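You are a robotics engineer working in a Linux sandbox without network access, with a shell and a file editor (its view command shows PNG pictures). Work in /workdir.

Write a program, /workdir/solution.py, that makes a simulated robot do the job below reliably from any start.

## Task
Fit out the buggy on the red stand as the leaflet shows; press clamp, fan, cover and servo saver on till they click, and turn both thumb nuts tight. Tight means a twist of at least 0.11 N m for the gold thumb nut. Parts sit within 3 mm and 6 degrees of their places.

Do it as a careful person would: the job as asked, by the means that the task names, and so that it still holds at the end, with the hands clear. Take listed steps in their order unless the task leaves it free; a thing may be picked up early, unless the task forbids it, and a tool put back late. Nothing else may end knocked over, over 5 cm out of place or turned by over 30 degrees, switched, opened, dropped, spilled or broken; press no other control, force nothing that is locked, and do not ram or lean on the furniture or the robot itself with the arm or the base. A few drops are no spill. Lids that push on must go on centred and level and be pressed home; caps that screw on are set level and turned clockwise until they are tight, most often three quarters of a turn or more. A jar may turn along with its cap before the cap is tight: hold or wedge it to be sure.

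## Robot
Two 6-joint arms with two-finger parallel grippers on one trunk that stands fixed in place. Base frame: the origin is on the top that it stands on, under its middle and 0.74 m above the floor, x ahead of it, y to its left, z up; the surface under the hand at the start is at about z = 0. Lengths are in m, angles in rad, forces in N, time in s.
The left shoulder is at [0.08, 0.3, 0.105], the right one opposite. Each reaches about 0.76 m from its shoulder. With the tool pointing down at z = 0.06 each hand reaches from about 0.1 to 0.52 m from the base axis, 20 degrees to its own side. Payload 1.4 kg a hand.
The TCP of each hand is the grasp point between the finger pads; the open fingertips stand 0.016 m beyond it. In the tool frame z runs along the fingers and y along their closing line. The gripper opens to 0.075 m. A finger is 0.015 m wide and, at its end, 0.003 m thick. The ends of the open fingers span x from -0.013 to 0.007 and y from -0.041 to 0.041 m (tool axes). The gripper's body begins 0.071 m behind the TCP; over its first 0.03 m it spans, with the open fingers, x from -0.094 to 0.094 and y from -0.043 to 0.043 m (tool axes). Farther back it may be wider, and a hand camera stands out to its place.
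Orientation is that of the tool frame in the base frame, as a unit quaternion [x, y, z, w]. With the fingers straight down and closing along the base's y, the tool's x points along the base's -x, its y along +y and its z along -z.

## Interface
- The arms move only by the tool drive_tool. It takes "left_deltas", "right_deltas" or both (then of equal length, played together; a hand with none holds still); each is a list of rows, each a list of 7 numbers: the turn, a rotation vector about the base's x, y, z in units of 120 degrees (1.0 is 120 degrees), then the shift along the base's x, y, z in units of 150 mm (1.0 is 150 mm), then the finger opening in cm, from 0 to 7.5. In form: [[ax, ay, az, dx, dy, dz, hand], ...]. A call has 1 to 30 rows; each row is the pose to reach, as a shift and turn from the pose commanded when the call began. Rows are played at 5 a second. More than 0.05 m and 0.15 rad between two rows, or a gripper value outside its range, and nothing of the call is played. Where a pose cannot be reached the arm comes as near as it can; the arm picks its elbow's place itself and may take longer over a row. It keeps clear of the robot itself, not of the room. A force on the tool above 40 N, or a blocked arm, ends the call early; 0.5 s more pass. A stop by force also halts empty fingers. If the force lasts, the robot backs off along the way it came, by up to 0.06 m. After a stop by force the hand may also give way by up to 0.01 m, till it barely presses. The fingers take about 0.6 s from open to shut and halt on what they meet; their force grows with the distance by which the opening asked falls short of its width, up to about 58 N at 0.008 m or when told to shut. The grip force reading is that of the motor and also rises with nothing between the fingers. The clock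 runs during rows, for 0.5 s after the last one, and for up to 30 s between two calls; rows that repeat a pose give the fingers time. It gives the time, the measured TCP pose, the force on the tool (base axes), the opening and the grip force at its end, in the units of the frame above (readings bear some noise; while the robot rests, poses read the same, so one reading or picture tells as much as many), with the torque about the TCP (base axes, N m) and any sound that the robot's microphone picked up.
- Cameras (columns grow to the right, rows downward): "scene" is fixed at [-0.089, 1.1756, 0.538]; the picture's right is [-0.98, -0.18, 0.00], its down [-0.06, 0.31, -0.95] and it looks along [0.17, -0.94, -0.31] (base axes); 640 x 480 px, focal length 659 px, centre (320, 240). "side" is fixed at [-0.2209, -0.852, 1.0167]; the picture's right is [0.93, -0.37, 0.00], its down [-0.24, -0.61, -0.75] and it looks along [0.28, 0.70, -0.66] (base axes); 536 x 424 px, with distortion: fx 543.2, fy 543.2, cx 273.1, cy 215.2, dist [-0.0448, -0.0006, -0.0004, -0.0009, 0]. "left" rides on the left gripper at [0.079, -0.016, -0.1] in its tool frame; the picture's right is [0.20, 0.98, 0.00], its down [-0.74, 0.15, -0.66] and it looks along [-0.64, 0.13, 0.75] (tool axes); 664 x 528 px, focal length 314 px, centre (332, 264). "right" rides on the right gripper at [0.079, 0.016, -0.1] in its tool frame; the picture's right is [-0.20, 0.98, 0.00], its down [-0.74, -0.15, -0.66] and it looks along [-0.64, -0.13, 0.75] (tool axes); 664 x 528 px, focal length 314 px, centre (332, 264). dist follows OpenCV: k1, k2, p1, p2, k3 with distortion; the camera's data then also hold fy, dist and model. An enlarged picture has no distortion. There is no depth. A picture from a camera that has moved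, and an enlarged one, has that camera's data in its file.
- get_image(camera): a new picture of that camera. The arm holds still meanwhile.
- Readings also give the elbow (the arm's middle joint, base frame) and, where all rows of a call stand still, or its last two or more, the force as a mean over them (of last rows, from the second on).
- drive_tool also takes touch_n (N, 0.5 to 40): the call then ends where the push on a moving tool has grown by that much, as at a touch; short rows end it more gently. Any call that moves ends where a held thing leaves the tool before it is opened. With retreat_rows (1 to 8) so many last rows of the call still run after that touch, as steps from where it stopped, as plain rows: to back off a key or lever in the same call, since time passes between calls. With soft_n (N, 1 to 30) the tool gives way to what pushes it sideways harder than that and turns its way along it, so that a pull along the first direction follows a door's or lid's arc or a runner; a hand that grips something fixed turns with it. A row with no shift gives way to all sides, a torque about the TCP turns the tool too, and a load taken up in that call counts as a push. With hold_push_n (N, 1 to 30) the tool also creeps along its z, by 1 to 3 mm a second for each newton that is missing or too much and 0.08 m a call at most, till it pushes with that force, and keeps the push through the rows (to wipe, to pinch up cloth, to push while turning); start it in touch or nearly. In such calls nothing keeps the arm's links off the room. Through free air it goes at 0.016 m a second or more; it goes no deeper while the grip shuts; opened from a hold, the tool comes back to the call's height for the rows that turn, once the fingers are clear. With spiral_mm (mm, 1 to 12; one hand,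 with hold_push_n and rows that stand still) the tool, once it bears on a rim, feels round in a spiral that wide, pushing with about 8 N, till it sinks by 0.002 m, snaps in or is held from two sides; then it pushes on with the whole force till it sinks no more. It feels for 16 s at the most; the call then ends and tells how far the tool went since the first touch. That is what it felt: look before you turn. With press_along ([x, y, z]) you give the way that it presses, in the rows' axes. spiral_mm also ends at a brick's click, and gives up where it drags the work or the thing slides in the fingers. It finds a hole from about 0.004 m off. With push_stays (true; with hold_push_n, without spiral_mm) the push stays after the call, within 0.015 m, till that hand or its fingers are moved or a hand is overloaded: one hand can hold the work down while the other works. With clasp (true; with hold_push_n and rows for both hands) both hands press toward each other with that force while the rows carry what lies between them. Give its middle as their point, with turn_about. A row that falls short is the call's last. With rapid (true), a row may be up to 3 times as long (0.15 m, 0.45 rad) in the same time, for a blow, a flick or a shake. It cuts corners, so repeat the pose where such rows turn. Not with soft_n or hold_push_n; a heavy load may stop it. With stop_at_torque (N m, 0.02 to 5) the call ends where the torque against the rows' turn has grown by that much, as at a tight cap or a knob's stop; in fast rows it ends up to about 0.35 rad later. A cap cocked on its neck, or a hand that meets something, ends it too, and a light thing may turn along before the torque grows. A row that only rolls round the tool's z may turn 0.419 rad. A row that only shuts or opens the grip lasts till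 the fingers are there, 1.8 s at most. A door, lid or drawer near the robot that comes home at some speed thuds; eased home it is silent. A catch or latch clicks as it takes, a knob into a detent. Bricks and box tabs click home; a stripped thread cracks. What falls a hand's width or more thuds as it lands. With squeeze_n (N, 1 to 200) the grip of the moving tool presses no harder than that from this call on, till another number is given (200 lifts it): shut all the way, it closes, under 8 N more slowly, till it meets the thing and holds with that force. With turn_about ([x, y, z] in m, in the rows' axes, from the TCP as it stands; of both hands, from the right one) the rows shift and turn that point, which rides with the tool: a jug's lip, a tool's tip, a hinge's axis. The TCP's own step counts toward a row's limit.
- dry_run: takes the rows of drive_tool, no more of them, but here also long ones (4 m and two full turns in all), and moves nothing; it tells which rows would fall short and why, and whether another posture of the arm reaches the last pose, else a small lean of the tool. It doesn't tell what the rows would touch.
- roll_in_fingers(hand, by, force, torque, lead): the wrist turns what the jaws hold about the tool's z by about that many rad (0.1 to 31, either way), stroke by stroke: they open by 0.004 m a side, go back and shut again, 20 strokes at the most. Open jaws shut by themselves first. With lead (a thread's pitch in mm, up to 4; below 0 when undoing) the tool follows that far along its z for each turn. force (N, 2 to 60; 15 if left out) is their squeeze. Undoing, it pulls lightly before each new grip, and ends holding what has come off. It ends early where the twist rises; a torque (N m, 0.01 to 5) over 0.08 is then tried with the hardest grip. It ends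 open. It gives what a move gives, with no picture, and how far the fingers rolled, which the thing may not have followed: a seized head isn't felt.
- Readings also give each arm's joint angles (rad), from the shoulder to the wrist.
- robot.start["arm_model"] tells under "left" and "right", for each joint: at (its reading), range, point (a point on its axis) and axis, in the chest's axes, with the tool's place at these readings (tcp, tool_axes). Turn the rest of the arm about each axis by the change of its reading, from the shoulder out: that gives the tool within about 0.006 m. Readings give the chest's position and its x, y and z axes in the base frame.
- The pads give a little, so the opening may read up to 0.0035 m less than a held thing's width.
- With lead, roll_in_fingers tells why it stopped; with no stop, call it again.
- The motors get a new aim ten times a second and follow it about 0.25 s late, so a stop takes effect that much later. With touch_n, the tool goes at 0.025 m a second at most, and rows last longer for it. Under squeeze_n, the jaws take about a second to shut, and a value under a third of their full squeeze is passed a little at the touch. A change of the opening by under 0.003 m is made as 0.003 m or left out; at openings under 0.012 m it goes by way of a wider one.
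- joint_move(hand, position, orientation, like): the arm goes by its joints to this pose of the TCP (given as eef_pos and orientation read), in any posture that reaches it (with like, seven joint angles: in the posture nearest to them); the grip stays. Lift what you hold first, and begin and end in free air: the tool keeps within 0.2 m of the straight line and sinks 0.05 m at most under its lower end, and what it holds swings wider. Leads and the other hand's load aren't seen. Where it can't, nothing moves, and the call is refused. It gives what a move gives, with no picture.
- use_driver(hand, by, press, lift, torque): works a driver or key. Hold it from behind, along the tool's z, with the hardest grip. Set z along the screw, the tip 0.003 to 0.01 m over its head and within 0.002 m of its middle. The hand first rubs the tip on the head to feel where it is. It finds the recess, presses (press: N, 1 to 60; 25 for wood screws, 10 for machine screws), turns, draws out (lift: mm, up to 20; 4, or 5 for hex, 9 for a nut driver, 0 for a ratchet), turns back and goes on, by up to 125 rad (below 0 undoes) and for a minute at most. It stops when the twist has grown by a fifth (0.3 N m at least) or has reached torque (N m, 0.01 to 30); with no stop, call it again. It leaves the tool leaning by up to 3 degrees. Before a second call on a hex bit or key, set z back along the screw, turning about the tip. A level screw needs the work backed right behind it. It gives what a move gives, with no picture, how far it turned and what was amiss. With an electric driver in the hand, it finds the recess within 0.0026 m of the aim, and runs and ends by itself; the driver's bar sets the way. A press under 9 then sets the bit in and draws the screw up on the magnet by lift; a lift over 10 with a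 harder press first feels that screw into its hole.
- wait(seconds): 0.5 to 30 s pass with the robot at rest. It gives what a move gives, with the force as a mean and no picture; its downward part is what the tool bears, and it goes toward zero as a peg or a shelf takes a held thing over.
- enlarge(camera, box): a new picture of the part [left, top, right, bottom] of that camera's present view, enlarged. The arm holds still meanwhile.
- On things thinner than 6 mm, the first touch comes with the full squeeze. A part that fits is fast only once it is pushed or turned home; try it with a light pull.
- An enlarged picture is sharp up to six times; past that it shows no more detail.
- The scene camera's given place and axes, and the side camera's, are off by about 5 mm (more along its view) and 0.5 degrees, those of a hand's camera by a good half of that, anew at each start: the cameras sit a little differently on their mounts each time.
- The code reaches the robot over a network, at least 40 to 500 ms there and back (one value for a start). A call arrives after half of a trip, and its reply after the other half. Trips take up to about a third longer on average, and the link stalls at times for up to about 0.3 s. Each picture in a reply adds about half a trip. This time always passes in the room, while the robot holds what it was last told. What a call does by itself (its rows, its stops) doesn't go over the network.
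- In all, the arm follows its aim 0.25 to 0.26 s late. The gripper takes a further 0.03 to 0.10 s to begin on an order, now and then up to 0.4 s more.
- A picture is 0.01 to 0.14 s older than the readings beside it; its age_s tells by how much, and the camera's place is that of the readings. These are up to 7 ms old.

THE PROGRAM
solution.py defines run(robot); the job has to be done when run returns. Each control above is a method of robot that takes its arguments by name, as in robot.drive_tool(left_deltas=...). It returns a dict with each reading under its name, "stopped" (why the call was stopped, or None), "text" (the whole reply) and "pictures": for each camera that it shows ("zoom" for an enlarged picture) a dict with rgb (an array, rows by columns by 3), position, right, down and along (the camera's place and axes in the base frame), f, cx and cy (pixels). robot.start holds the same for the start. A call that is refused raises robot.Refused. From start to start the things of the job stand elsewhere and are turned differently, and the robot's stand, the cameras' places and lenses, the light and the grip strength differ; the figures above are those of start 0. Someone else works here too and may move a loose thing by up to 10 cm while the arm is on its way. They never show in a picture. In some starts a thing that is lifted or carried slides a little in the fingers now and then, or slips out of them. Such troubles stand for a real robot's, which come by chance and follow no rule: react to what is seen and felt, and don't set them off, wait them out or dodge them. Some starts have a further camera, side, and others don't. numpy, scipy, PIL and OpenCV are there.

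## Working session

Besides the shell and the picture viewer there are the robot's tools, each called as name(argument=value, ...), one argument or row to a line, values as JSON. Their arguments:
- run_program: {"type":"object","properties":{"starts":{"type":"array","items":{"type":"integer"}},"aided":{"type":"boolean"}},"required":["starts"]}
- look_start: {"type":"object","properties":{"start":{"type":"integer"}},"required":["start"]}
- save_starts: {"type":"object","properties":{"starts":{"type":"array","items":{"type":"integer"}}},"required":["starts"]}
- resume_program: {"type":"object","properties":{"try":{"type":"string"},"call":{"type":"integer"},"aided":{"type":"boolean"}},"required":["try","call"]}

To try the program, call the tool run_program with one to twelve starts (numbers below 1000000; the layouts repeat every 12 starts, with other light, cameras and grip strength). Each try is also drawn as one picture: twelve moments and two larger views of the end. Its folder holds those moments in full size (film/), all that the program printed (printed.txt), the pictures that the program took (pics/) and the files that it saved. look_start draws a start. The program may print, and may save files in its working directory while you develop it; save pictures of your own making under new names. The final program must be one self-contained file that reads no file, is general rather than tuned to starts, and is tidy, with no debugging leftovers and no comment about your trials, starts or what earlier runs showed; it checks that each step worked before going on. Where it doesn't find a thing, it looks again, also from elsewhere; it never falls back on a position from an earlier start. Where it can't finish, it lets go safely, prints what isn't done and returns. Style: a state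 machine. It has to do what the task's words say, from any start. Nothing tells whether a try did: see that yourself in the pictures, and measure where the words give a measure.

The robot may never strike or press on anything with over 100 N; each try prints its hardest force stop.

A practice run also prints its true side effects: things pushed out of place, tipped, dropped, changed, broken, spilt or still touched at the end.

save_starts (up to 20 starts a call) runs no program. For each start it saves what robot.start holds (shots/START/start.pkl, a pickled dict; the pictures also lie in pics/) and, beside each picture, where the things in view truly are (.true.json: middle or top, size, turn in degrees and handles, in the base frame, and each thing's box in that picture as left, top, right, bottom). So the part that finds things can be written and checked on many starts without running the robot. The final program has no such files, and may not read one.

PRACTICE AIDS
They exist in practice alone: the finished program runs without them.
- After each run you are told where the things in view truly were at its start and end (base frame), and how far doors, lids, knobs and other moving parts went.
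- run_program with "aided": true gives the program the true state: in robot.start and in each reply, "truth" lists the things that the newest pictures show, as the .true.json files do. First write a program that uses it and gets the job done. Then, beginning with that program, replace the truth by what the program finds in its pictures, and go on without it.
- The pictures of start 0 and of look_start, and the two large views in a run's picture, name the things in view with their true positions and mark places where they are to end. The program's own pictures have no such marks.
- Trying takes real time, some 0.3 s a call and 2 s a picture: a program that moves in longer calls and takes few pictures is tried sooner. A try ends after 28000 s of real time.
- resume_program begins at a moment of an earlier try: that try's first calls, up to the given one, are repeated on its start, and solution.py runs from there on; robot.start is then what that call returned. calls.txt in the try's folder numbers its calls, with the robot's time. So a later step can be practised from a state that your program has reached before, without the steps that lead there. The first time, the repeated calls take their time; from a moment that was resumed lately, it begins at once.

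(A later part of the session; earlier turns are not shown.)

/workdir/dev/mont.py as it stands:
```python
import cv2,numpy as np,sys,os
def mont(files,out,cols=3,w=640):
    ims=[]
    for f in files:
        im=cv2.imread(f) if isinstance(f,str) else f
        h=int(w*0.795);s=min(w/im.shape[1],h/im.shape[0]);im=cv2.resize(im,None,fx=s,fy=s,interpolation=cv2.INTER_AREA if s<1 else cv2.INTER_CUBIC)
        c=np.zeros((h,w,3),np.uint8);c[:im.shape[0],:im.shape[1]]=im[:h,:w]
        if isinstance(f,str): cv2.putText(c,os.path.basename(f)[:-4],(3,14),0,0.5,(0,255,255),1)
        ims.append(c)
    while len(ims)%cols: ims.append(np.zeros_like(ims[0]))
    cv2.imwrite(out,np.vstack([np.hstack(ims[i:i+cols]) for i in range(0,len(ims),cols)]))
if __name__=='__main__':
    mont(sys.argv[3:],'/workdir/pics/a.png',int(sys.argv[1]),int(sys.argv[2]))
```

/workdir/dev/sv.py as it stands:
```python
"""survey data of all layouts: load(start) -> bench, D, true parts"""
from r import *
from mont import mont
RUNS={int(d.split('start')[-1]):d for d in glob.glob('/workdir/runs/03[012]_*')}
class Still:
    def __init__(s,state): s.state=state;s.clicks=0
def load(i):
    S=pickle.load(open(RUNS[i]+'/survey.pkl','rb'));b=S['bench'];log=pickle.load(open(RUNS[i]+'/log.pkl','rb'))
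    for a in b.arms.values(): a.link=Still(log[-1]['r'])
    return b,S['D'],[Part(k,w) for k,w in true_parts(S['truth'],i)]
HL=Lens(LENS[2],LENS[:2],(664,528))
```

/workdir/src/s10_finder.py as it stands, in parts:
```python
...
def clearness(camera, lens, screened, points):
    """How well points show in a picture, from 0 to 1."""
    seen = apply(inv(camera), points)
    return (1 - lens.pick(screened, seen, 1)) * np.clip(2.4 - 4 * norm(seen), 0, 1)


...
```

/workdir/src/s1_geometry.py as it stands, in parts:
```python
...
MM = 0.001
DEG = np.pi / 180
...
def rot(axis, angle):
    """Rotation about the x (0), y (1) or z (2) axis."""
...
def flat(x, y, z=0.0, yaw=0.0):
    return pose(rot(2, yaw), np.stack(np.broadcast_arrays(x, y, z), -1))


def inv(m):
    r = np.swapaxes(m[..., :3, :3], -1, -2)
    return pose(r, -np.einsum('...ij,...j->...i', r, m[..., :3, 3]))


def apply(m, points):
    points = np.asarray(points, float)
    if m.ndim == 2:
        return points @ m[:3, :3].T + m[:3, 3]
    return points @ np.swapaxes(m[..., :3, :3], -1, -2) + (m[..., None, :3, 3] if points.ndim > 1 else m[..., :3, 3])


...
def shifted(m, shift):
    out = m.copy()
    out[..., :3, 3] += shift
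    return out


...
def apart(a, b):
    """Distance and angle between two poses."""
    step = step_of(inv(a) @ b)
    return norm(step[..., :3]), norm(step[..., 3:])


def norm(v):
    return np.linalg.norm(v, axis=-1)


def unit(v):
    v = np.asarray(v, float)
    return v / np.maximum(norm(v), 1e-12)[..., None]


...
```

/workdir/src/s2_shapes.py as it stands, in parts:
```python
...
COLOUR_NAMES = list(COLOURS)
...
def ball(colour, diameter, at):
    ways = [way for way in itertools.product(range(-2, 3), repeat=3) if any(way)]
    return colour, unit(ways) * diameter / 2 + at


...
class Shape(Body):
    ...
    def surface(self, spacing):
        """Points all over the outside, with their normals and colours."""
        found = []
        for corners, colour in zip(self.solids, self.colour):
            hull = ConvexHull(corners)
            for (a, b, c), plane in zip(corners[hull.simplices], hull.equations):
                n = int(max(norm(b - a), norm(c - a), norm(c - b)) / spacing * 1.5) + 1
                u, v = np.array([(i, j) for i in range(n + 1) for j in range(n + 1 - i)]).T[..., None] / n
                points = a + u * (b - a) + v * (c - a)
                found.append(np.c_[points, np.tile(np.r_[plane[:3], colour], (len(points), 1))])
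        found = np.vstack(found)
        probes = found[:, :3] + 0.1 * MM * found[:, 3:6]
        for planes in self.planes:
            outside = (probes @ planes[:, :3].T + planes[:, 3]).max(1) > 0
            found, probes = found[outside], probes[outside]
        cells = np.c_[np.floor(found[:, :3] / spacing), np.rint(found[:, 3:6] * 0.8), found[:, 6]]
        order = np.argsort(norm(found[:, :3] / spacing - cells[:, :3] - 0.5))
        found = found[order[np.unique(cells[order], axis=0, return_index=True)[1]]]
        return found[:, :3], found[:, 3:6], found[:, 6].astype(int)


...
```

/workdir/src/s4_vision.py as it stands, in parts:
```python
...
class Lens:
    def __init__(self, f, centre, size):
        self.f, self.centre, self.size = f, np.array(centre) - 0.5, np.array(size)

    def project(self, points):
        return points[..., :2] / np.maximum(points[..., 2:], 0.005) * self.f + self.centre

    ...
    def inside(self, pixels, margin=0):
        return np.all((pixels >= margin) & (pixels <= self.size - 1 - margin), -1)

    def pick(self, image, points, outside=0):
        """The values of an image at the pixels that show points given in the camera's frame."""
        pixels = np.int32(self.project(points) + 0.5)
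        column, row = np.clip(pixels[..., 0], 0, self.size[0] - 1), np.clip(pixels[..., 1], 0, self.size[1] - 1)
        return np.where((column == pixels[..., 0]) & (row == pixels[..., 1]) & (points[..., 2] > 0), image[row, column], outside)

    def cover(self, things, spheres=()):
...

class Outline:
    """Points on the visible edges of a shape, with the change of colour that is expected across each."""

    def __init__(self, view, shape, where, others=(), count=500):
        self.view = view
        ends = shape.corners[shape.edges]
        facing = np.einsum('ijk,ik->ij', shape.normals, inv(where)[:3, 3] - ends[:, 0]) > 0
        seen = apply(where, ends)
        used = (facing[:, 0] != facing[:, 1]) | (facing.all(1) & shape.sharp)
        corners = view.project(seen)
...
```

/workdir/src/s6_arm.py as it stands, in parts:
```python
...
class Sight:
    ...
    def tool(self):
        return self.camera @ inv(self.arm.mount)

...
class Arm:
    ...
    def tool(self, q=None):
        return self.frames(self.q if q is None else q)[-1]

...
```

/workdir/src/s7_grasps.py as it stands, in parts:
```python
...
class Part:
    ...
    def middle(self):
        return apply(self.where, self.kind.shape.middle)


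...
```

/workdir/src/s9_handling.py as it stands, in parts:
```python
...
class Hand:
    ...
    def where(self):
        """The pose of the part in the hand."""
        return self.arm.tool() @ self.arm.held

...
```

View /workdir/pics/a.png

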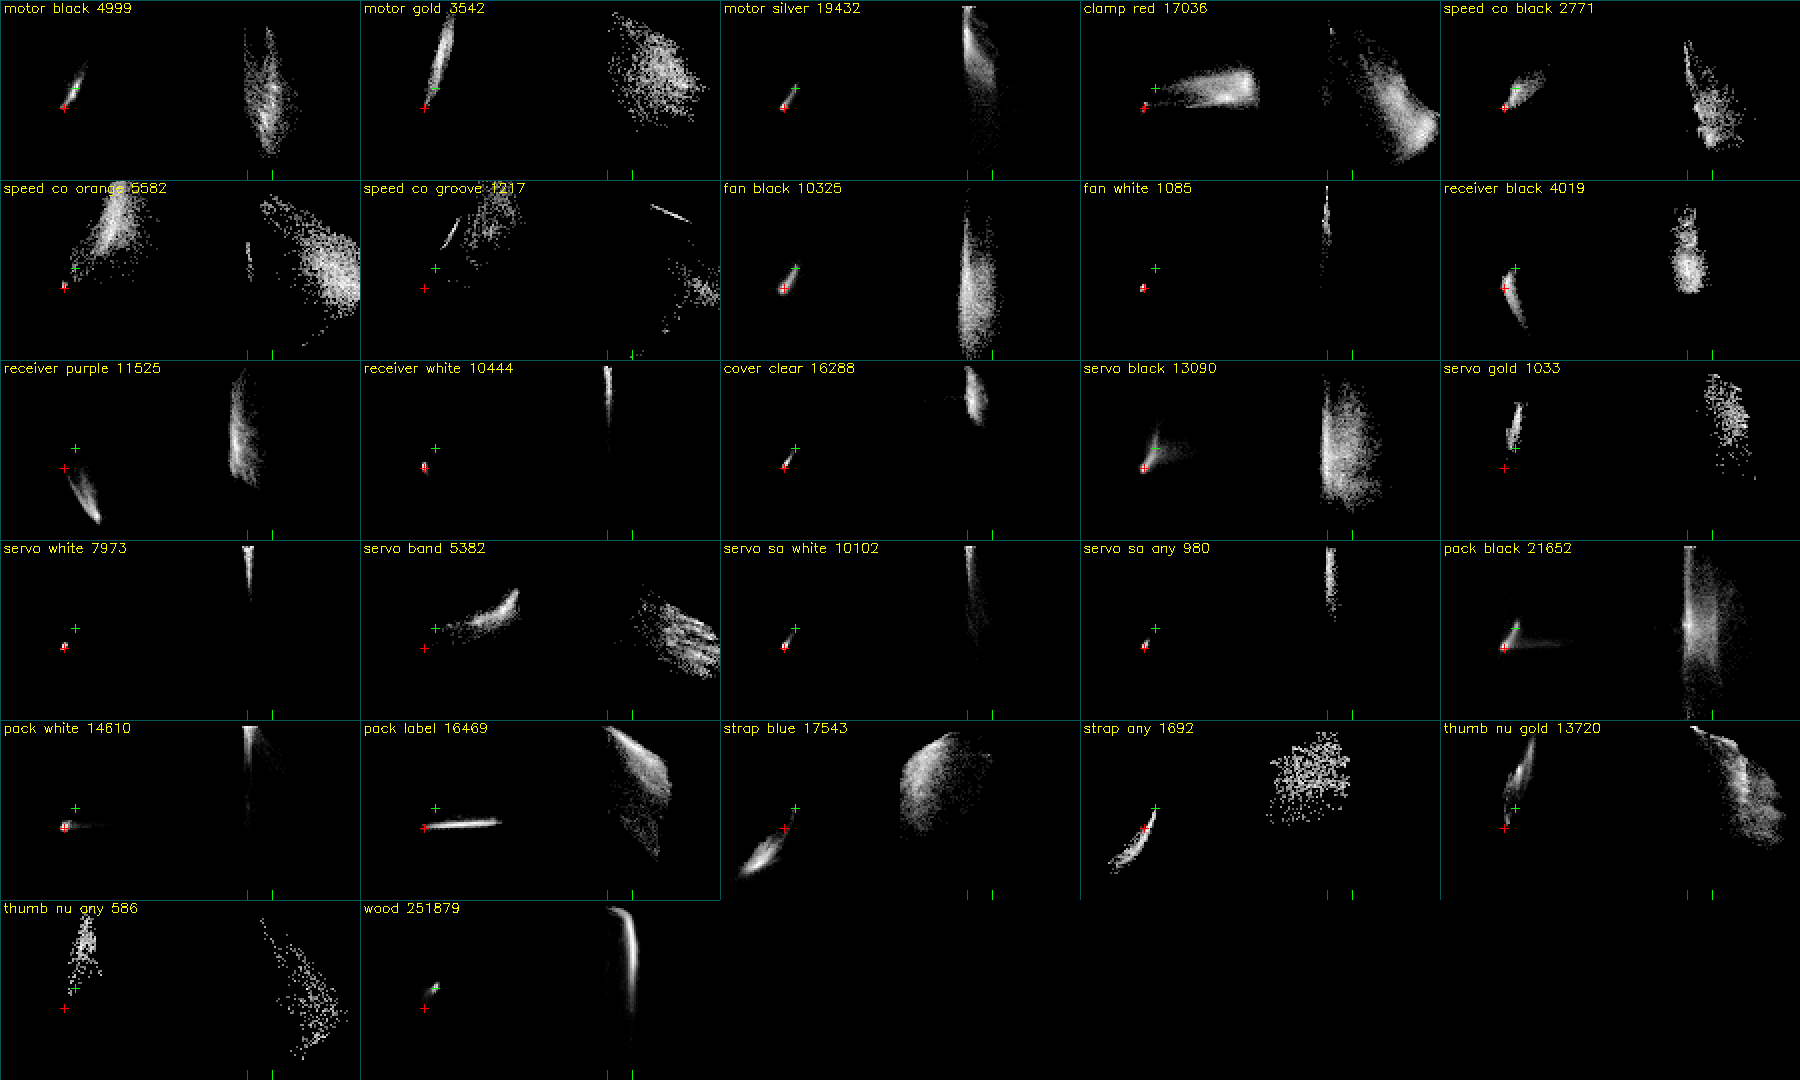

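```bash
cd /workdir; cat > dev/c2.py <<'E'
from sv import *
O=pickle.load(open('/tmp/pix.pkl','rb'));rng=np.random.default_rng(0);F={}
def tones(rgb,mask,f=313.8):
    l=np.log(np.float32(rgb)+12);t=l@np.float32([[1,0,-1],[.66,-1,.34],[1/3,1/3,1/3]]).T
    def like(w,dw,dt): return (np.abs(t[...,0]-w)<dw)&(np.abs(t[...,1])<dt)&(mask==0)&(t[...,2]>3.7)
    m=like(.44,.16,.06)&(t[...,2]<5.1)
    if m.sum()>2000: t[...,:2]-=np.median(t[m][::7,:2],0)-(.45,0)
    exp=np.interp(t[...,2],(4.9,5.25,5.45,5.55),(.46,.40,.28,.2))
    wood=like(exp,.13,.05)
    k=4;W=cv2.resize(np.dstack([t*wood[...,None],np.float32(wood)]),None,fx=1/k,fy=1/k,interpolation=cv2.INTER_AREA)
    S=sum(cv2.GaussianBlur(W,(0,0),s*f/313.8/k)*g for s,g in((8,1),(24,.05)))+1e-4*np.float32([.45,0,4.7,1])
    S=cv2.resize(S[...,:3]/S[...,3:],t.shape[1::-1])
    return np.dstack([t[...,0]/S[...,0],t[...,1],t[...,2]-S[...,2]]),wood
if __name__=='__main__':
  for i in sorted(RUNS):
    b,D,P=load(i)
    for o in O:
        if o['start']!=i or not o['located']: continue
        f,wood=tones(D[o['n']]['rgb'],D[o['n']]['mask']);f=np.dstack([f,wood])
        for l in np.unique(o['lab'][o['lab']>=0]):
            c=f[o['lab']==l];F.setdefault(int(l),[]).append(c[rng.integers(len(c),size=min(len(c),1500 if l==1000 else 250))])
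  F={l:np.vstack(v) for l,v in F.items()};pickle.dump(F,open('/tmp/F.pkl','wb'));np.set_printoptions(precision=2)
  for l,f in sorted(F.items()):
    if len(f)>150: print(f"{'wood' if l==1000 else KIT[l//32].name[:8]+' '+COLOUR_NAMES[l%32]:16s}",*np.percentile(f[:,:3],(3,15,50,85,97),axis=0).T,'%.2f'%f[:,3].mean())
E
time python dev/c2.py
```

```text
motor black      [0.07 0.52 0.85 1.08 1.38] [-0.04 -0.01  0.    0.02  0.03] [-1.13 -0.89 -0.54 -0.17  0.07] 0.41
motor gold       [0.76 1.45 2.29 2.95 3.39] [-0.18 -0.15 -0.1  -0.04 -0.  ] [-0.43 -0.23 -0.    0.31  0.62] 0.07
motor silver     [-0.13 -0.07  0.05  0.59  0.99] [-0.04 -0.03 -0.02 -0.    0.02] [-0.2   0.05  0.31  0.55  0.79] 0.09
clamp red        [1.79 2.45 3.21 3.86 4.21] [0.29 0.5  0.7  0.82 0.9 ] [-1.38 -1.21 -0.92 -0.46 -0.09] 0.00
speed co black   [-0.01  0.33  0.88  1.27  1.85] [-0.02 -0.    0.03  0.11  0.18] [-1.26 -1.01 -0.82 -0.45 -0.11] 0.12
speed co orange  [1.18 2.8  3.74 4.79 5.66] [-0.05  0.02  0.12  0.23  0.35] [-1.03 -0.76 -0.43 -0.09  0.21] 0.01
speed co groove  [2.31 2.91 4.17 5.45 5.95] [-0.02 -0.01  0.2   0.35  0.46] [-1.05 -0.77 -0.52  0.15  0.65] 0.00
fan black        [-0.26 -0.15  0.07  0.59  0.9 ] [-0.04 -0.02 -0.    0.02  0.04] [-1.61 -1.2  -0.81 -0.47 -0.16] 0.04
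fan white        [-0.19 -0.14 -0.06 -0.01  0.05] [-0.03 -0.03 -0.02 -0.01 -0.  ] [0.03 0.2  0.45 0.68 1.02] 0.00
receiver black   [-0.45 -0.21  0.08  0.37  0.59] [-0.04 -0.01  0.03  0.14  0.25] [-0.74 -0.61 -0.46 -0.3  -0.15] 0.00
receiver purple  [-0.7  -0.61 -0.45 -0.17  0.22] [0.19 0.3  0.43 0.51 0.54] [-0.9  -0.63 -0.42 -0.06  0.18] 0.00
receiver white   [-0.13 -0.05  0.04  0.08  0.12] [-0.03 -0.03 -0.02 -0.    0.02] [0.29 0.44 0.63 0.74 0.89] 0.00
cover clear      [-0.02  0.07  0.2   0.37  0.61] [-0.02 -0.02 -0.01 -0.    0.  ] [-0.01  0.1   0.21  0.34  0.5 ] 0.01
servo black      [-0.16 -0.05  0.38  1.03  1.49] [-0.05 -0.02  0.    0.04  0.17] [-1.12 -0.9  -0.6  -0.26  0.04] 0.13
servo gold       [0.99 1.3  1.85 2.26 2.46] [-0.16 -0.14 -0.11 -0.07 -0.04] [-0.65 -0.18  0.13  0.43  0.67] 0.05
servo white      [-0.12 -0.04  0.05  0.13  0.31] [-0.03 -0.03 -0.02 -0.01  0.01] [0.12 0.39 0.68 0.87 1.05] 0.03
servo band       [2.08 2.68 3.62 4.24 4.56] [0.29 0.38 0.53 0.58 0.62] [-0.94 -0.8  -0.66 -0.34 -0.22] 0.00
servo sa white   [-0.08 -0.01  0.07  0.21  0.47] [-0.03 -0.02 -0.01  0.    0.01] [-0.23  0.17  0.49  0.72  0.79] 0.02
servo sa any     [-0.08 -0.01  0.06  0.19  0.28] [-0.03 -0.02 -0.01 -0.    0.01] [-0.13  0.06  0.26  0.49  0.68] 0.00
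pack black       [-0.13 -0.03  0.25  1.03  1.47] [-0.04 -0.02 -0.    0.04  0.29] [-1.14 -0.85 -0.41  0.02  0.6 ] 0.15
pack white       [-0.11 -0.07  0.04  0.36  0.92] [-0.04 -0.03 -0.01  0.01  0.08] [-0.08  0.08  0.42  0.86  1.14] 0.07
pack label       [0.48 0.91 1.65 2.43 4.32] [0.07 0.17 0.34 0.51 0.59] [-0.51 -0.21  0.08  0.46  0.81] 0.00
strap blue       [-2.78 -2.45 -2.06 -1.57 -0.99] [-0.16 -0.13 -0.08 -0.03  0.02] [-0.84 -0.44 -0.15 -0.03  0.08] 0.00
strap any        [-2.1  -1.67 -0.68  0.34  0.83] [-0.09 -0.04  0.02  0.04  0.06] [-0.74 -0.52 -0.28 -0.12 -0.01] 0.03
thumb nu gold    [0.48 1.79 2.25 3.15 3.72] [-0.18 -0.15 -0.13 -0.08 -0.01] [-0.75 -0.58 -0.14  0.19  0.45] 0.05
thumb nu any     [1.53 2.19 2.71 3.3  5.03] [-0.23 -0.2  -0.12 -0.04  0.07] [-1.63 -1.46 -0.94 -0.42 -0.05] 0.03
wood             [0.84 0.96 1.   1.04 1.08] [-0.05 -0.02 -0.    0.01  0.02] [-0.07 -0.04  0.01  0.05  0.09] 0.96
real	0m8.552s
user	0m8.495s
sys	0m0.434s
```

```bash
cd /workdir; python - <<'E'
import re
s=open('src/s4_vision.py').read()
s=s.replace('''class Outline:
    """Points on the visible edges''','''TONES = {  # spans of warmth (as a share of the wood's), of tint (away from green) and of log brightness over the wood's
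    'wood': ((0.75, 1.25), (-0.06, 0.06), (-0.3, 0.25)), 'plate': ((-1, 0.4), (-0.1, 0.08), (-0.5, 9)),
    'black': ((-0.7, 1.5), (-0.1, 0.15), (-9, -0.25)), 'white': ((-0.4, 0.45), (-0.07, 0.07), (0.15, 9)),
    'silver': ((-0.4, 0.7), (-0.07, 0.07), (-0.2, 9)), 'clear': ((-0.1, 0.68), (-0.05, 0.05), (-0.05, 0.5)),
    'gold': ((1.35, 99), (-0.3, -0.03), (-9, 9)), 'orange': ((2.2, 99), (-0.03, 0.42), (-9, 9)),
    'groove': ((2.2, 99), (-0.03, 0.6), (-9, 9)), 'red': ((1.5, 99), (0.35, 9), (-9, 9)),
    'band': ((1.5, 99), (0.25, 0.7), (-9, 9)), 'label': ((0.6, 99), (0.08, 0.65), (-0.5, 9)),
    'stand': ((1, 99), (0.2, 9), (-9, 9)), 'purple': ((-9, 0.3), (0.15, 9), (-9, 9)),
    'blue': ((-99, -0.7), (-9, 0.1), (-9, 9)), 'any': ((-99, 99), (-9, 9), (-9, 9)),
}
WOOD_WARMTH = 0.45


def colour_bit(name):
    return 1 << COLOUR_NAMES.index(name)


class Record(Lens):
    """A picture reduced to the colours that each pixel may have, one bit for each, and none where the view is screened.

    Tones are taken against the wood nearby, which shares their light, shade and glare.
    """

    def __init__(self, view, camera, screened):
        super().__init__(view.f, view.centre + 0.5, view.size)
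        self.camera = camera
        tones = np.log(view.rgb + 12) @ np.float32([[1, 0, -1], [0.66, -1, 0.34], [1 / 3] * 3]).T

        def like_wood(warmth, leeway, tint):
            return (np.abs(tones[..., 0] - warmth) < leeway) & (np.abs(tones[..., 1]) < tint) & (tones[..., 2] > 3.7) & (screened == 0)

        plain = tones[like_wood(WOOD_WARMTH, 0.16, 0.06) & (tones[..., 2] < 5.1)]
        if len(plain) > 2000:
            tones[..., :2] -= np.median(plain[::7, :2], 0) - (WOOD_WARMTH, 0)
        wood = like_wood(np.interp(tones[..., 2], (4.9, 5.25, 5.45, 5.55), (0.46, 0.4, 0.28, 0.2)), 0.13, 0.05)
        sums = cv2.resize(np.dstack([tones * wood[..., None], np.float32(wood)]), None, fx=0.25, fy=0.25, interpolation=cv2.INTER_AREA)
        sums = sum(share * cv2.GaussianBlur(sums, (0, 0), width * view.f) for width, share in ((0.0065, 1), (0.02, 0.05)))
        sums += np.float32([WOOD_WARMTH, 0, 4.7, 1]) * 1e-4
        nearby = cv2.resize(sums[..., :3] / sums[..., 3:], wood.shape[::-1])
        tones = np.dstack([tones[..., 0] / nearby[..., 0], tones[..., 1], tones[..., 2] - nearby[..., 2]])
        self.colours = np.zeros(wood.shape, np.int32)
        for name, spans in TONES.items():
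            self.colours[(cv2.inRange(tones, *np.array(spans, float).T) > 0) & (screened == 0)] |= colour_bit(name)

    def at(self, points):
        """The colours at points of the world."""
        return self.pick(self.colours, apply(inv(self.camera), points))

    def detail(self, points):
        """How much this picture counts at points of the world."""
        return np.minimum(self.f / 1500 / norm(points - self.camera[:3, 3]), 1.5) ** 2


class Pattern:
    """Coloured points on a shape that rests on the table, and points of bare wood round it."""

    def __init__(self, shape, rest):
        points, normals, colours = shape.surface(np.clip(shape.radius / 7, 3 * MM, 12 * MM))
        points, normals = apply(rest, points), normals @ rest[:3, :3].T
        shown = np.random.default_rng(0).permutation(np.nonzero((normals[:, 2] > -0.5) & (colours != COLOUR_NAMES.index('any')))[0])
        plan = points[ConvexHull(points[:, :2]).vertices] * (1, 1, 0)
        sides = np.roll(plan, -1, 0) - plan
        ends = np.r_[0, np.cumsum(norm(sides))]
        marks = (np.arange(25) + 0.5) / 25 * ends[-1]
        k = np.searchsorted(ends, marks) - 1
        outward = unit(np.cross(sides[k], Z))
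        ring = plan[k] + unit(sides[k]) * (marks - ends[k])[:, None] + 0.006 * outward
        self.rest, self.middle = rest, apply(rest, shape.middle)
        self.points = np.float32(np.vstack([ring, points[shown]]))
        self.normals = np.float32(np.vstack([outward * points[:, 2].max() + 0.003 * Z, normals[shown]]))
        self.bits = np.r_[[colour_bit('wood')] * len(ring), 1 << colours[shown]]
        self.ring = np.arange(len(self.points)) < len(ring)

    def poses(self, places):
        """The pattern's poses with its middle at (x, y, yaw)."""
        return flat(places[..., 0], places[..., 1], 0, places[..., 2]) @ flat(*-self.middle[:2])

    def scores(self, places, records, count=None):
        """How well pictures show the shape at some places, from 0 to 1."""
        poses, middles = self.poses(places), places * (1, 1, 0) + Z * self.middle[2]
        ring, groups = self.ring[:count], np.float32([~self.ring, self.ring]).T[:count]
        hits, shown = np.zeros((2, len(places), 2))
        for record in records:
            near = np.nonzero(record.inside(record.project(apply(inv(record.camera), middles)), -0.2 * record.f))[0]
            local = inv(record.camera) @ poses[near]
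            facing = np.float32(unit(inv(local)[:, :3, 3] - self.middle)) @ self.normals[:count].T
            weight = np.where(ring, facing > 0, np.maximum(facing, 0))
            colours = record.pick(record.colours, apply(np.float32(local), self.points[:count]))
            share = record.detail(middles[near])[:, None] / (weight @ groups + 1e-3)
            shown[near] += share * ((weight * (colours > 0)) @ groups)
            hits[near] += share * ((weight * (colours & self.bits[:count] > 0)) @ groups)
        return hits[:, 0] / (shown[:, 0] + 0.08) * (hits[:, 1] + 0.04) / (shown[:, 1] + 0.06)

    def best(self, points, records, count):
        """The best few poses of the shape near some points of the table, each with its score."""
        places = np.column_stack([np.repeat(points[:, :2], 24, 0), np.tile(np.arange(24) * 15 * DEG, len(points))])
        scores = np.concatenate([self.scores(some, records, 100) for some in np.array_split(places, len(places) // 4000 + 1)])
        random, found, reach = np.random.default_rng(0), [], norm(self.points[:, :2] - self.middle[:2]).max()
        while len(found) < count and scores.max(initial=0) > 0.05:
            place = places[scores.argmax()]
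            scores[norm(places[:, :2] - place[:2]) < 0.6 * reach] = 0
            tried = place + np.outer(np.arange(4), Z) * np.pi / 2
            for spread in np.array([1, 0.6, 0.35, 0.2])[:, None] * (0.003 + reach / 30, 0.003 + reach / 30, 0.13):
                tried = tried[:, None] + random.normal(size=(40, 3)) * spread * (np.arange(40) > 0)[:, None]
                rated = self.scores(tried.reshape(-1, 3), records).reshape(len(tried), -1)
                keep = np.argsort(-rated.max(1))[:2]
                tried = tried[keep, rated[keep].argmax(1)]
            found.append((rated.max(), self.poses(tried[0]) @ self.rest))
        return found


class Outline:
    """Points on the visible edges''')
open('src/s4_vision.py','w').write(s)
s=open('src/s2_shapes.py').read()
s=s.replace("probes = found[:, :3] + 0.1 * MM * found[:, 3:6]","probes = found[:, :3] + 0.02 * MM * found[:, 3:6]")
open('src/s2_shapes.py','w').write(s)
s=open('src/s1_geometry.py').read()
s=s.replace('''def apply(m, points):
    points = np.asarray(points, float)
''','''def apply(m, points):
    points = np.asarray(points)
''')
open('src/s1_geometry.py','w').write(s)
s=open('src/s4_vision.py').read()
s=s.replace('''        self.f, self.centre, self.size = f, np.array(centre) - 0.5, np.array(size)''','''        self.f, self.centre, self.size = float(f), np.float32(centre) - 0.5, np.array(size)''')
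open('src/s4_vision.py','w').write(s)
E
cat > dev/c3.py <<'E'
"""finder on the surveys: true score against the best false one"""
from sv import *
class V(Lens):
    def __init__(s,rgb): super().__init__(LENS[2],LENS[:2],(664,528));s.rgb=np.float32(rgb)
def records(b,D): return [Record(V(d['rgb']),d['camera'] if d['located'] else b.arms[d['hand']].tool(d['q'])@b.arms[d['hand']].mount,cv2.dilate(d['mask'],np.ones((5,5)))) for d in D]
PAT={k:[Pattern(k.shape,r) for r in k.rests[:2]] for k in KIT}
def find(b,k,R):
    cells=b.table.cells[b.table.zone];out=[]
    for p in PAT[k]:
        bits=np.bitwise_or.reduce(p.bits[~p.ring]);pts=cells+Z*p.middle[2];hit=np.zeros(len(pts));sh=hit.copy()
        ways=rot(2,np.arange(6)*np.pi/3)@X*(norm(p.points[:,:2]-p.middle[:2]).max()+.004);wood=np.zeros(len(pts));ws=wood.copy()
        for r in R:
            c=r.at(pts);d=r.detail(pts);hit+=d*(c&bits>0);sh+=d*(c>0)
            c=r.at(cells[:,None]+ways);wood+=d*(c&1>0).mean(1);ws+=d*(c>0).mean(1)
        s=hit/(sh+.08)*(wood+.04)/(ws+.06);top=np.argsort(-s)[:min(200,(s>.15).sum())]
        if len(top): out+=p.best(cells[top],R,4)
    return sorted(out,key=lambda x:-x[0])
if __name__=='__main__':
  for i in eval(sys.argv[1]):
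    b,D,P=load(i);t=time.time();R=records(b,D);s=f'{i:2d} {time.time()-t:.1f}s'
    for k in KIT:
        F=find(b,k,R);T=[p for p in P if p.kind is k];mid=lambda w:apply(w,k.shape.middle);s+=f' |{k.name[-4:]}'
        for p in T:
            g=[(sc,w) for sc,w in F if norm(mid(w)-p.middle)<.012]
            if g: sc,w=g[0];a=min(apart(w@v,p.where)[1] for v in k.alike)/DEG;s+=' %d'%(sc*100)+(' %.0fmm'%(norm(mid(w)-p.middle)*1000) if norm(mid(w)-p.middle)>.003 else '')+(' %.0fd'%a if a>8 else '')
            else: s+=' MISS'
        s+=' /%d'%(100*max([sc for sc,w in F if all(norm(mid(w)-p.middle)>max(.012,k.shape.radius*.7) for p in T)],default=0))
    print(s,f'{time.time()-t:.0f}s',flush=True)
E
python dev/c3.py "[12,1,14,15,16,17]" > /tmp/o1 & python dev/c3.py "[18,19,20,21,22,23]" > /tmp/o2; wait; cat /tmp/o1 /tmp/o2
```

```text
12 1.2s |otor 75 /65 |lamp 81 /72 |ller 67 4mm /0 |fan 71 /74 |iver MISS /30 |over 89 /38 |ervo 52 /47 |aver MISS /86 |pack 54 3mm /45 |trap 84 /9 | nut 84 73 6mm /47 15s
 1 1.1s |otor MISS /72 |lamp 61 /46 |ller 63 89d /0 |fan 77 /53 |iver 66 /29 |over 86 /71 |ervo 40 4mm /39 |aver MISS /85 |pack 46 /35 |trap 71 9mm /43 | nut 76 5mm 57 3mm /51 14s
14 0.9s |otor 66 /68 |lamp 77 /68 |ller 63 /31 |fan 61 4mm 32d /69 |iver 70 /46 |over 78 /50 |ervo 46 /46 |aver MISS /84 |pack 44 /36 |trap 80 /10 | nut MISS 76 /39 16s
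15 1.0s |otor 70 /54 |lamp 60 4mm 15d /56 |ller 42 10mm 31d /35 |fan 69 /68 |iver 53 /26 |over 79 /57 |ervo 49 /42 |aver MISS /83 |pack 49 /46 |trap MISS /15 | nut 80 75 /52 13s
16 0.9s |otor 74 4mm /80 |lamp 80 /74 |ller 67 /34 |fan 77 /79 |iver 43 3mm 29d /43 |over 79 /37 |ervo 54 /48 |aver MISS /78 |pack 39 /49 |trap 82 /17 | nut 83 63 /47 15s
17 1.5s |otor 54 /69 |lamp 79 /29 |ller 37 6mm /19 |fan 69 /72 |iver 62 /31 |over 85 /65 |ervo 46 /44 |aver MISS /85 |pack 28 9mm 167d /40 |trap 87 4mm /11 | nut MISS 83 /33 16s
18 2.1s |otor 66 /65 |lamp 72 7mm 90d /66 |ller 68 /29 |fan 74 /80 |iver 58 /28 |over 91 /43 |ervo MISS /49 |aver MISS /82 |pack 42 /50 |trap 85 /9 | nut 67 56 /45 16s
19 1.2s |otor 58 3mm /61 |lamp 82 /0 |ller 54 4mm 88d /25 |fan 71 /70 |iver 67 /28 |over 90 /60 |ervo 54 /47 |aver MISS /81 |pack 52 /44 |trap MISS /20 | nut 77 82 /39 13s
20 1.5s |otor 59 /69 |lamp 76 /52 |ller 70 /0 |fan 74 /67 |iver 61 /28 |over 65 /54 |ervo 57 /47 |aver MISS /84 |pack 48 /49 |trap 84 /14 | nut 62 80 /38 16s
21 0.8s |otor 67 /69 |lamp 66 8mm 12d /76 |ller 44 4mm 75d /27 |fan 73 /55 |iver 53 /30 |over 79 /41 |ervo 49 /38 |aver MISS /80 |pack 50 /36 |trap MISS /49 | nut 71 77 /0 12s
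22 1.1s |otor 68 /61 |lamp 78 /76 |ller 54 /25 |fan 74 /58 |iver 67 /29 |over 78 /34 |ervo 51 /40 |aver MISS /81 |pack 41 4mm /39 |trap 76 5mm /55 | nut 64 62 /0 18s
23 1.3s |otor 65 /62 |lamp 80 /62 |ller 44 /30 |fan MISS /63 |iver 72 /31 |over 87 /45 |ervo 48 /39 |aver MISS /83 |pack 44 /49 |trap MISS /64 | nut 75 56 /37 15s
```

```bash
cd /workdir; python - <<'E'
s=open('src/s4_vision.py').read()
a=s.index('class Pattern:');b=s.index('class Outline:')
s=s[:a]+'''class Pattern:
    """Coloured points on a shape as it rests on the table. Pictures should show these colours, and wood round them."""

    def __init__(self, shape, rest):
        points, normals, colours = shape.surface(np.clip(shape.radius / 7, 3 * MM, 12 * MM))
        self.rest = shifted(rest, -apply(rest, shape.middle) * (1, 1, 0))
        points, normals, corners = apply(self.rest, points), normals @ rest[:3, :3].T, apply(self.rest, shape.corners)
        shown = np.random.default_rng(0).permutation(np.nonzero((normals[:, 2] > -0.5) & (colours != COLOUR_NAMES.index('any')))[0])
        self.points, self.normals, self.bits = np.float32(points[shown]), np.float32(normals[shown]), 1 << colours[shown]
        self.hull = np.float32(corners[np.unique((corners @ ball('any', 1, 0)[1].T).argmax(0))])
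        self.middle, self.reach = apply(self.rest, shape.middle), norm(corners - corners.mean(0)).max()

    def scores(self, places, records, count=None):
        """How well pictures show the shape at some places (x, y, yaw), from 0 to 1."""
        poses, middles = flat(places[:, 0], places[:, 1], 0, places[:, 2]), places * (1, 1, 0) + self.middle
        tally = Tally(len(places))
        for record in records:
            near = np.nonzero(record.inside(record.project(apply(inv(record.camera), middles)), -0.2 * record.f))[0]
            local = np.float32(inv(record.camera) @ poses[near])
            eyes = np.float32(inv(local)[:, :3, 3] - self.middle)
            corners = record.project(apply(local, self.hull))
            outmost = np.take_along_axis(corners, (corners @ COMPASS.T).argmax(1)[..., None], 1)
            ring = (outmost + np.roll(outmost, 1, 1)) / 2 + (COMPASS + np.roll(COMPASS, 1, 0)) * (0.0025 * record.f / norm(eyes))[:, None, None]
            tally.add(near, record.detail(middles[near]), record.at(record.project(apply(local, self.points[:count]))),
                      self.bits[:count], np.maximum(unit(eyes) @ self.normals[:count].T, 0), record.at(ring))
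        return tally.scores()

    def likely(self, points, records):
        """Those points of the table where a patch of the shape's size and colours shows the most clearly."""
        tally, bits = Tally(len(points)), np.bitwise_or.reduce(self.bits)
        for record in records:
            seen = apply(inv(record.camera), points + 0.7 * self.middle)
            pixels = record.project(seen)[:, None]
            ring = pixels + COMPASS[::2] * (self.reach * record.f / norm(seen))[:, None, None]
            tally.add(slice(None), record.detail(points), record.at(pixels), bits, np.ones((1, 1)), record.at(ring))
        scores = tally.scores()
        return points[np.argsort(-scores)[:min(200, np.count_nonzero(scores > 0.15))]]

    def best(self, points, records, count):
        """The best few poses of the shape near some points of the table, each with its score."""
        places = np.column_stack([np.repeat(points[:, :2], 24, 0), np.tile(np.arange(24) * 15 * DEG, len(points))])
        scores = np.concatenate([self.scores(some, records, 70) for some in np.array_split(places, len(places) // 4000 + 1)])
        random, found, step = np.random.default_rng(0), [], 0.003 + self.reach / 20
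        while len(found) < count and scores.max(initial=0) > 0.05:
            place = places[scores.argmax()]
            scores[norm(places[:, :2] - place[:2]) < 0.6 * self.reach] = 0
            tried = place + np.outer(np.arange(4), Z) * np.pi / 2
            for spread in np.array([1, 0.8, 0.6, 0.4, 0.3, 0.2])[:, None] * (step, step, 0.13):
                tried = tried[:, None] + random.normal(size=(40, 3)) * spread * np.linspace(0, 1.3, 40)[:, None]
                rated = self.scores(tried.reshape(-1, 3), records).reshape(len(tried), -1)
                keep = np.argsort(-rated.max(1))[:2]
                tried = tried[keep, rated[keep].argmax(1)]
            found.append((rated.max(), flat(*tried[0, :2], 0, tried[0, 2]) @ self.rest))
        return found


class Tally:
    """Sums up, over pictures, how much of a shape has the right colours and how much round it is wood."""

    def __init__(self, count):
        self.shown, self.right = np.zeros((2, 2, count))

    def add(self, which, detail, colours, wanted, weights, ring):
        weights = weights / weights.sum(1, keepdims=True)
        self.shown[:, which] += detail * [(weights * (colours > 0)).sum(1), (ring > 0).mean(1)]
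        self.right[:, which] += detail * [(weights * (colours & wanted > 0)).sum(1), (ring & colour_bit('wood') > 0).mean(1)]

    def scores(self):
        return (self.right / (self.shown + [[0.08], [0.03]])).prod(0)


'''+s[b:]
s=s.replace('''    def pick(self, image, points, outside=0):
        """The values of an image at the pixels that show points given in the camera's frame."""
        pixels = np.int32(self.project(points) + 0.5)
        column, row = np.clip(pixels[..., 0], 0, self.size[0] - 1), np.clip(pixels[..., 1], 0, self.size[1] - 1)
        return np.where((column == pixels[..., 0]) & (row == pixels[..., 1]) & (points[..., 2] > 0), image[row, column], outside)
''','''    def pick(self, image, pixels, outside=0):
        pixels = np.int32(pixels + 0.5)
        column, row = np.clip(pixels[..., 0], 0, self.size[0] - 1), np.clip(pixels[..., 1], 0, self.size[1] - 1)
        return np.where((column == pixels[..., 0]) & (row == pixels[..., 1]), image[row, column], outside)
''')
s=s.replace('''        return points[..., :2] / np.maximum(points[..., 2:], 0.005) * self.f + self.centre''','''        return points[..., :2] / np.maximum(points[..., 2:], 0.002) * self.f + self.centre''')
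s=s.replace('''    def at(self, points):
        """The colours at points of the world."""
        return self.pick(self.colours, apply(inv(self.camera), points))
''','''    def at(self, pixels):
        return self.pick(self.colours, pixels)
''')
s=s.replace("WOOD_WARMTH = 0.45\n","WOOD_WARMTH = 0.45\nCOMPASS = np.float32(rot(2, np.arange(16) * np.pi / 8)[:, :2, 0])\n")
open('src/s4_vision.py','w').write(s)
s=open('src/s10_finder.py').read()
s=s.replace("lens.pick(screened, seen, 1)","lens.pick(screened, lens.project(seen), 1)")
open('src/s10_finder.py','w').write(s)
s=open('dev/c3.py').read()
a=s.index('    for p in PAT[k]:');b=s.index('    return sorted')
s=s[:a]+'''    for p in PAT[k]: out+=p.best(p.likely(cells,R),R,4)
'''+s[b:]
s=s.replace("""            s+=' /%d'""","XX")
s=s.replace("""        s+=' /%d'%(100*max([sc for sc,w in F if all(norm(mid(w)-p.middle)>max(.012,k.shape.radius*.7) for p in T)],default=0))""",
"""        B=[(sc,w) for sc,w in F if all(norm(mid(w)-p.middle)>max(.012,k.shape.radius*.7) for p in T)]
        if B and B[0][0]>.3: o=min(P,key=lambda p:norm(p.middle-mid(B[0][1])));s+=' /%d '%(100*B[0][0])+(o.kind.name[-4:] if norm(o.middle-mid(B[0][1]))<o.kind.shape.radius else '%d,%d'%tuple(mid(B[0][1])[:2]*100))""")
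open('dev/c3.py','w').write(s)
E
python dev/c3.py "[12,1,14,15,16,17]" > /tmp/o1 & python dev/c3.py "[18,19,20,21,22,23]" > /tmp/o2; wait; cat /tmp/o1 /tmp/o2
```

```text
12 0.7s |otor 45 5mm 146d /56 over |lamp 77 /41 -5,-34 |ller 67 89d |fan 69 12d /38 25,-35 |iver MISS /35 over |over 88 |ervo 52 /32 fan |aver 79 /44 over |pack 52 /32 21,-36 |trap 84 | nut 83 MISS 9s
 1 0.6s |otor 46 6mm 36d /59 over |lamp 70 /38 pack |ller 63 88d |fan 76 /36 fan |iver 67 |over 86 /44 otor |ervo 44 /31 fan |aver 73 /46 20,23 |pack 50 3mm |trap 79 4mm /43 trap | nut 75 53 4mm 9s
14 0.7s |otor 61 /60 over |lamp 65 5mm 92d /43 trap |ller 63 |fan 61 3mm 12d /39 16,-35 |iver 70 /41 over |over 74 7mm 85d /37 otor |ervo 45 |aver 52 /58 over |pack 48 /30 20,-35 |trap 79 | nut MISS 74 11s
15 0.7s |otor 49 4mm /50 over |lamp 59 11d /42 -5,-36 |ller 36 10mm 35d |fan 69 /56 -24,17 |iver 59 |over 80 |ervo 48 /32 -24,17 |aver 62 /44 23,26 |pack 50 /39 -25,22 |trap 87 | nut 79 74 11s
16 0.7s |otor 62 3mm /60 over |lamp 74 4mm 14d /52 -5,-35 |ller 59 14d |fan 77 /36 25,-35 |iver 61 /43 over |over 79 |ervo 55 /34 pack |aver 72 /73 over |pack 30 11mm 11d /32 21,-36 |trap 78 | nut 77 56 11s
17 0.8s |otor 56 4mm /58 over |lamp 75 |ller 37 6mm |fan 67 /49 pack |iver 62 |over 84 |ervo 40 |aver 78 /48 22,23 |pack 31 |trap 85 | nut MISS 82 11s
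18 0.7s |otor 62 /62 over |lamp 71 /49 lamp |ller 65 13d |fan 74 /48 -27,13 |iver 62 |over 90 |ervo 35 13d |aver 69 /45 25,-15 |pack 44 /34 19,-35 |trap 81 | nut 70 49 10s
19 0.6s |otor 61 3mm /49 over |lamp 69 4mm |ller 51 86d |fan 72 /38 16,-34 |iver 67 |over 83 |ervo MISS |aver MISS /46 25,20 |pack 52 /31 20,-36 |trap 83 /46 trap | nut MISS 82 10s
20 0.7s |otor MISS /52 over |lamp 74 /48 -5,-36 |ller 66 |fan 73 /39 16,-35 |iver 62 /30 over |over 70 |ervo 55 |aver MISS /49 over |pack 50 4mm /35 16,-39 |trap 83 /45 trap | nut 61 79 12s
21 0.6s |otor 64 3mm /54 over |lamp 81 /48 -5,-35 |ller 51 3mm 89d |fan 73 /35 pack |iver 48 /30 over |over 77 |ervo 40 14d |aver 74 /59 over |pack 54 |trap MISS /39 -4,-24 | nut 70 73 11s
22 1.1s |otor 63 4mm /55 over |lamp 76 /53 trap |ller 61 3mm |fan 73 /32 26,-34 |iver 67 |over 77 |ervo 51 |aver 69 /48 21,16 |pack 44 /31 22,-35 |trap 74 3mm | nut 63 64 12s
23 0.7s |otor 70 /48 over |lamp 75 /40 -6,-34 |ller 35 75d |fan 64 5mm /59 -18,-32 |iver 58 21d |over 77 |ervo 39 10d /31 -18,-26 |aver 72 /49 over |pack 44 /36 -19,-31 |trap 71 | nut 75 51 10s
```

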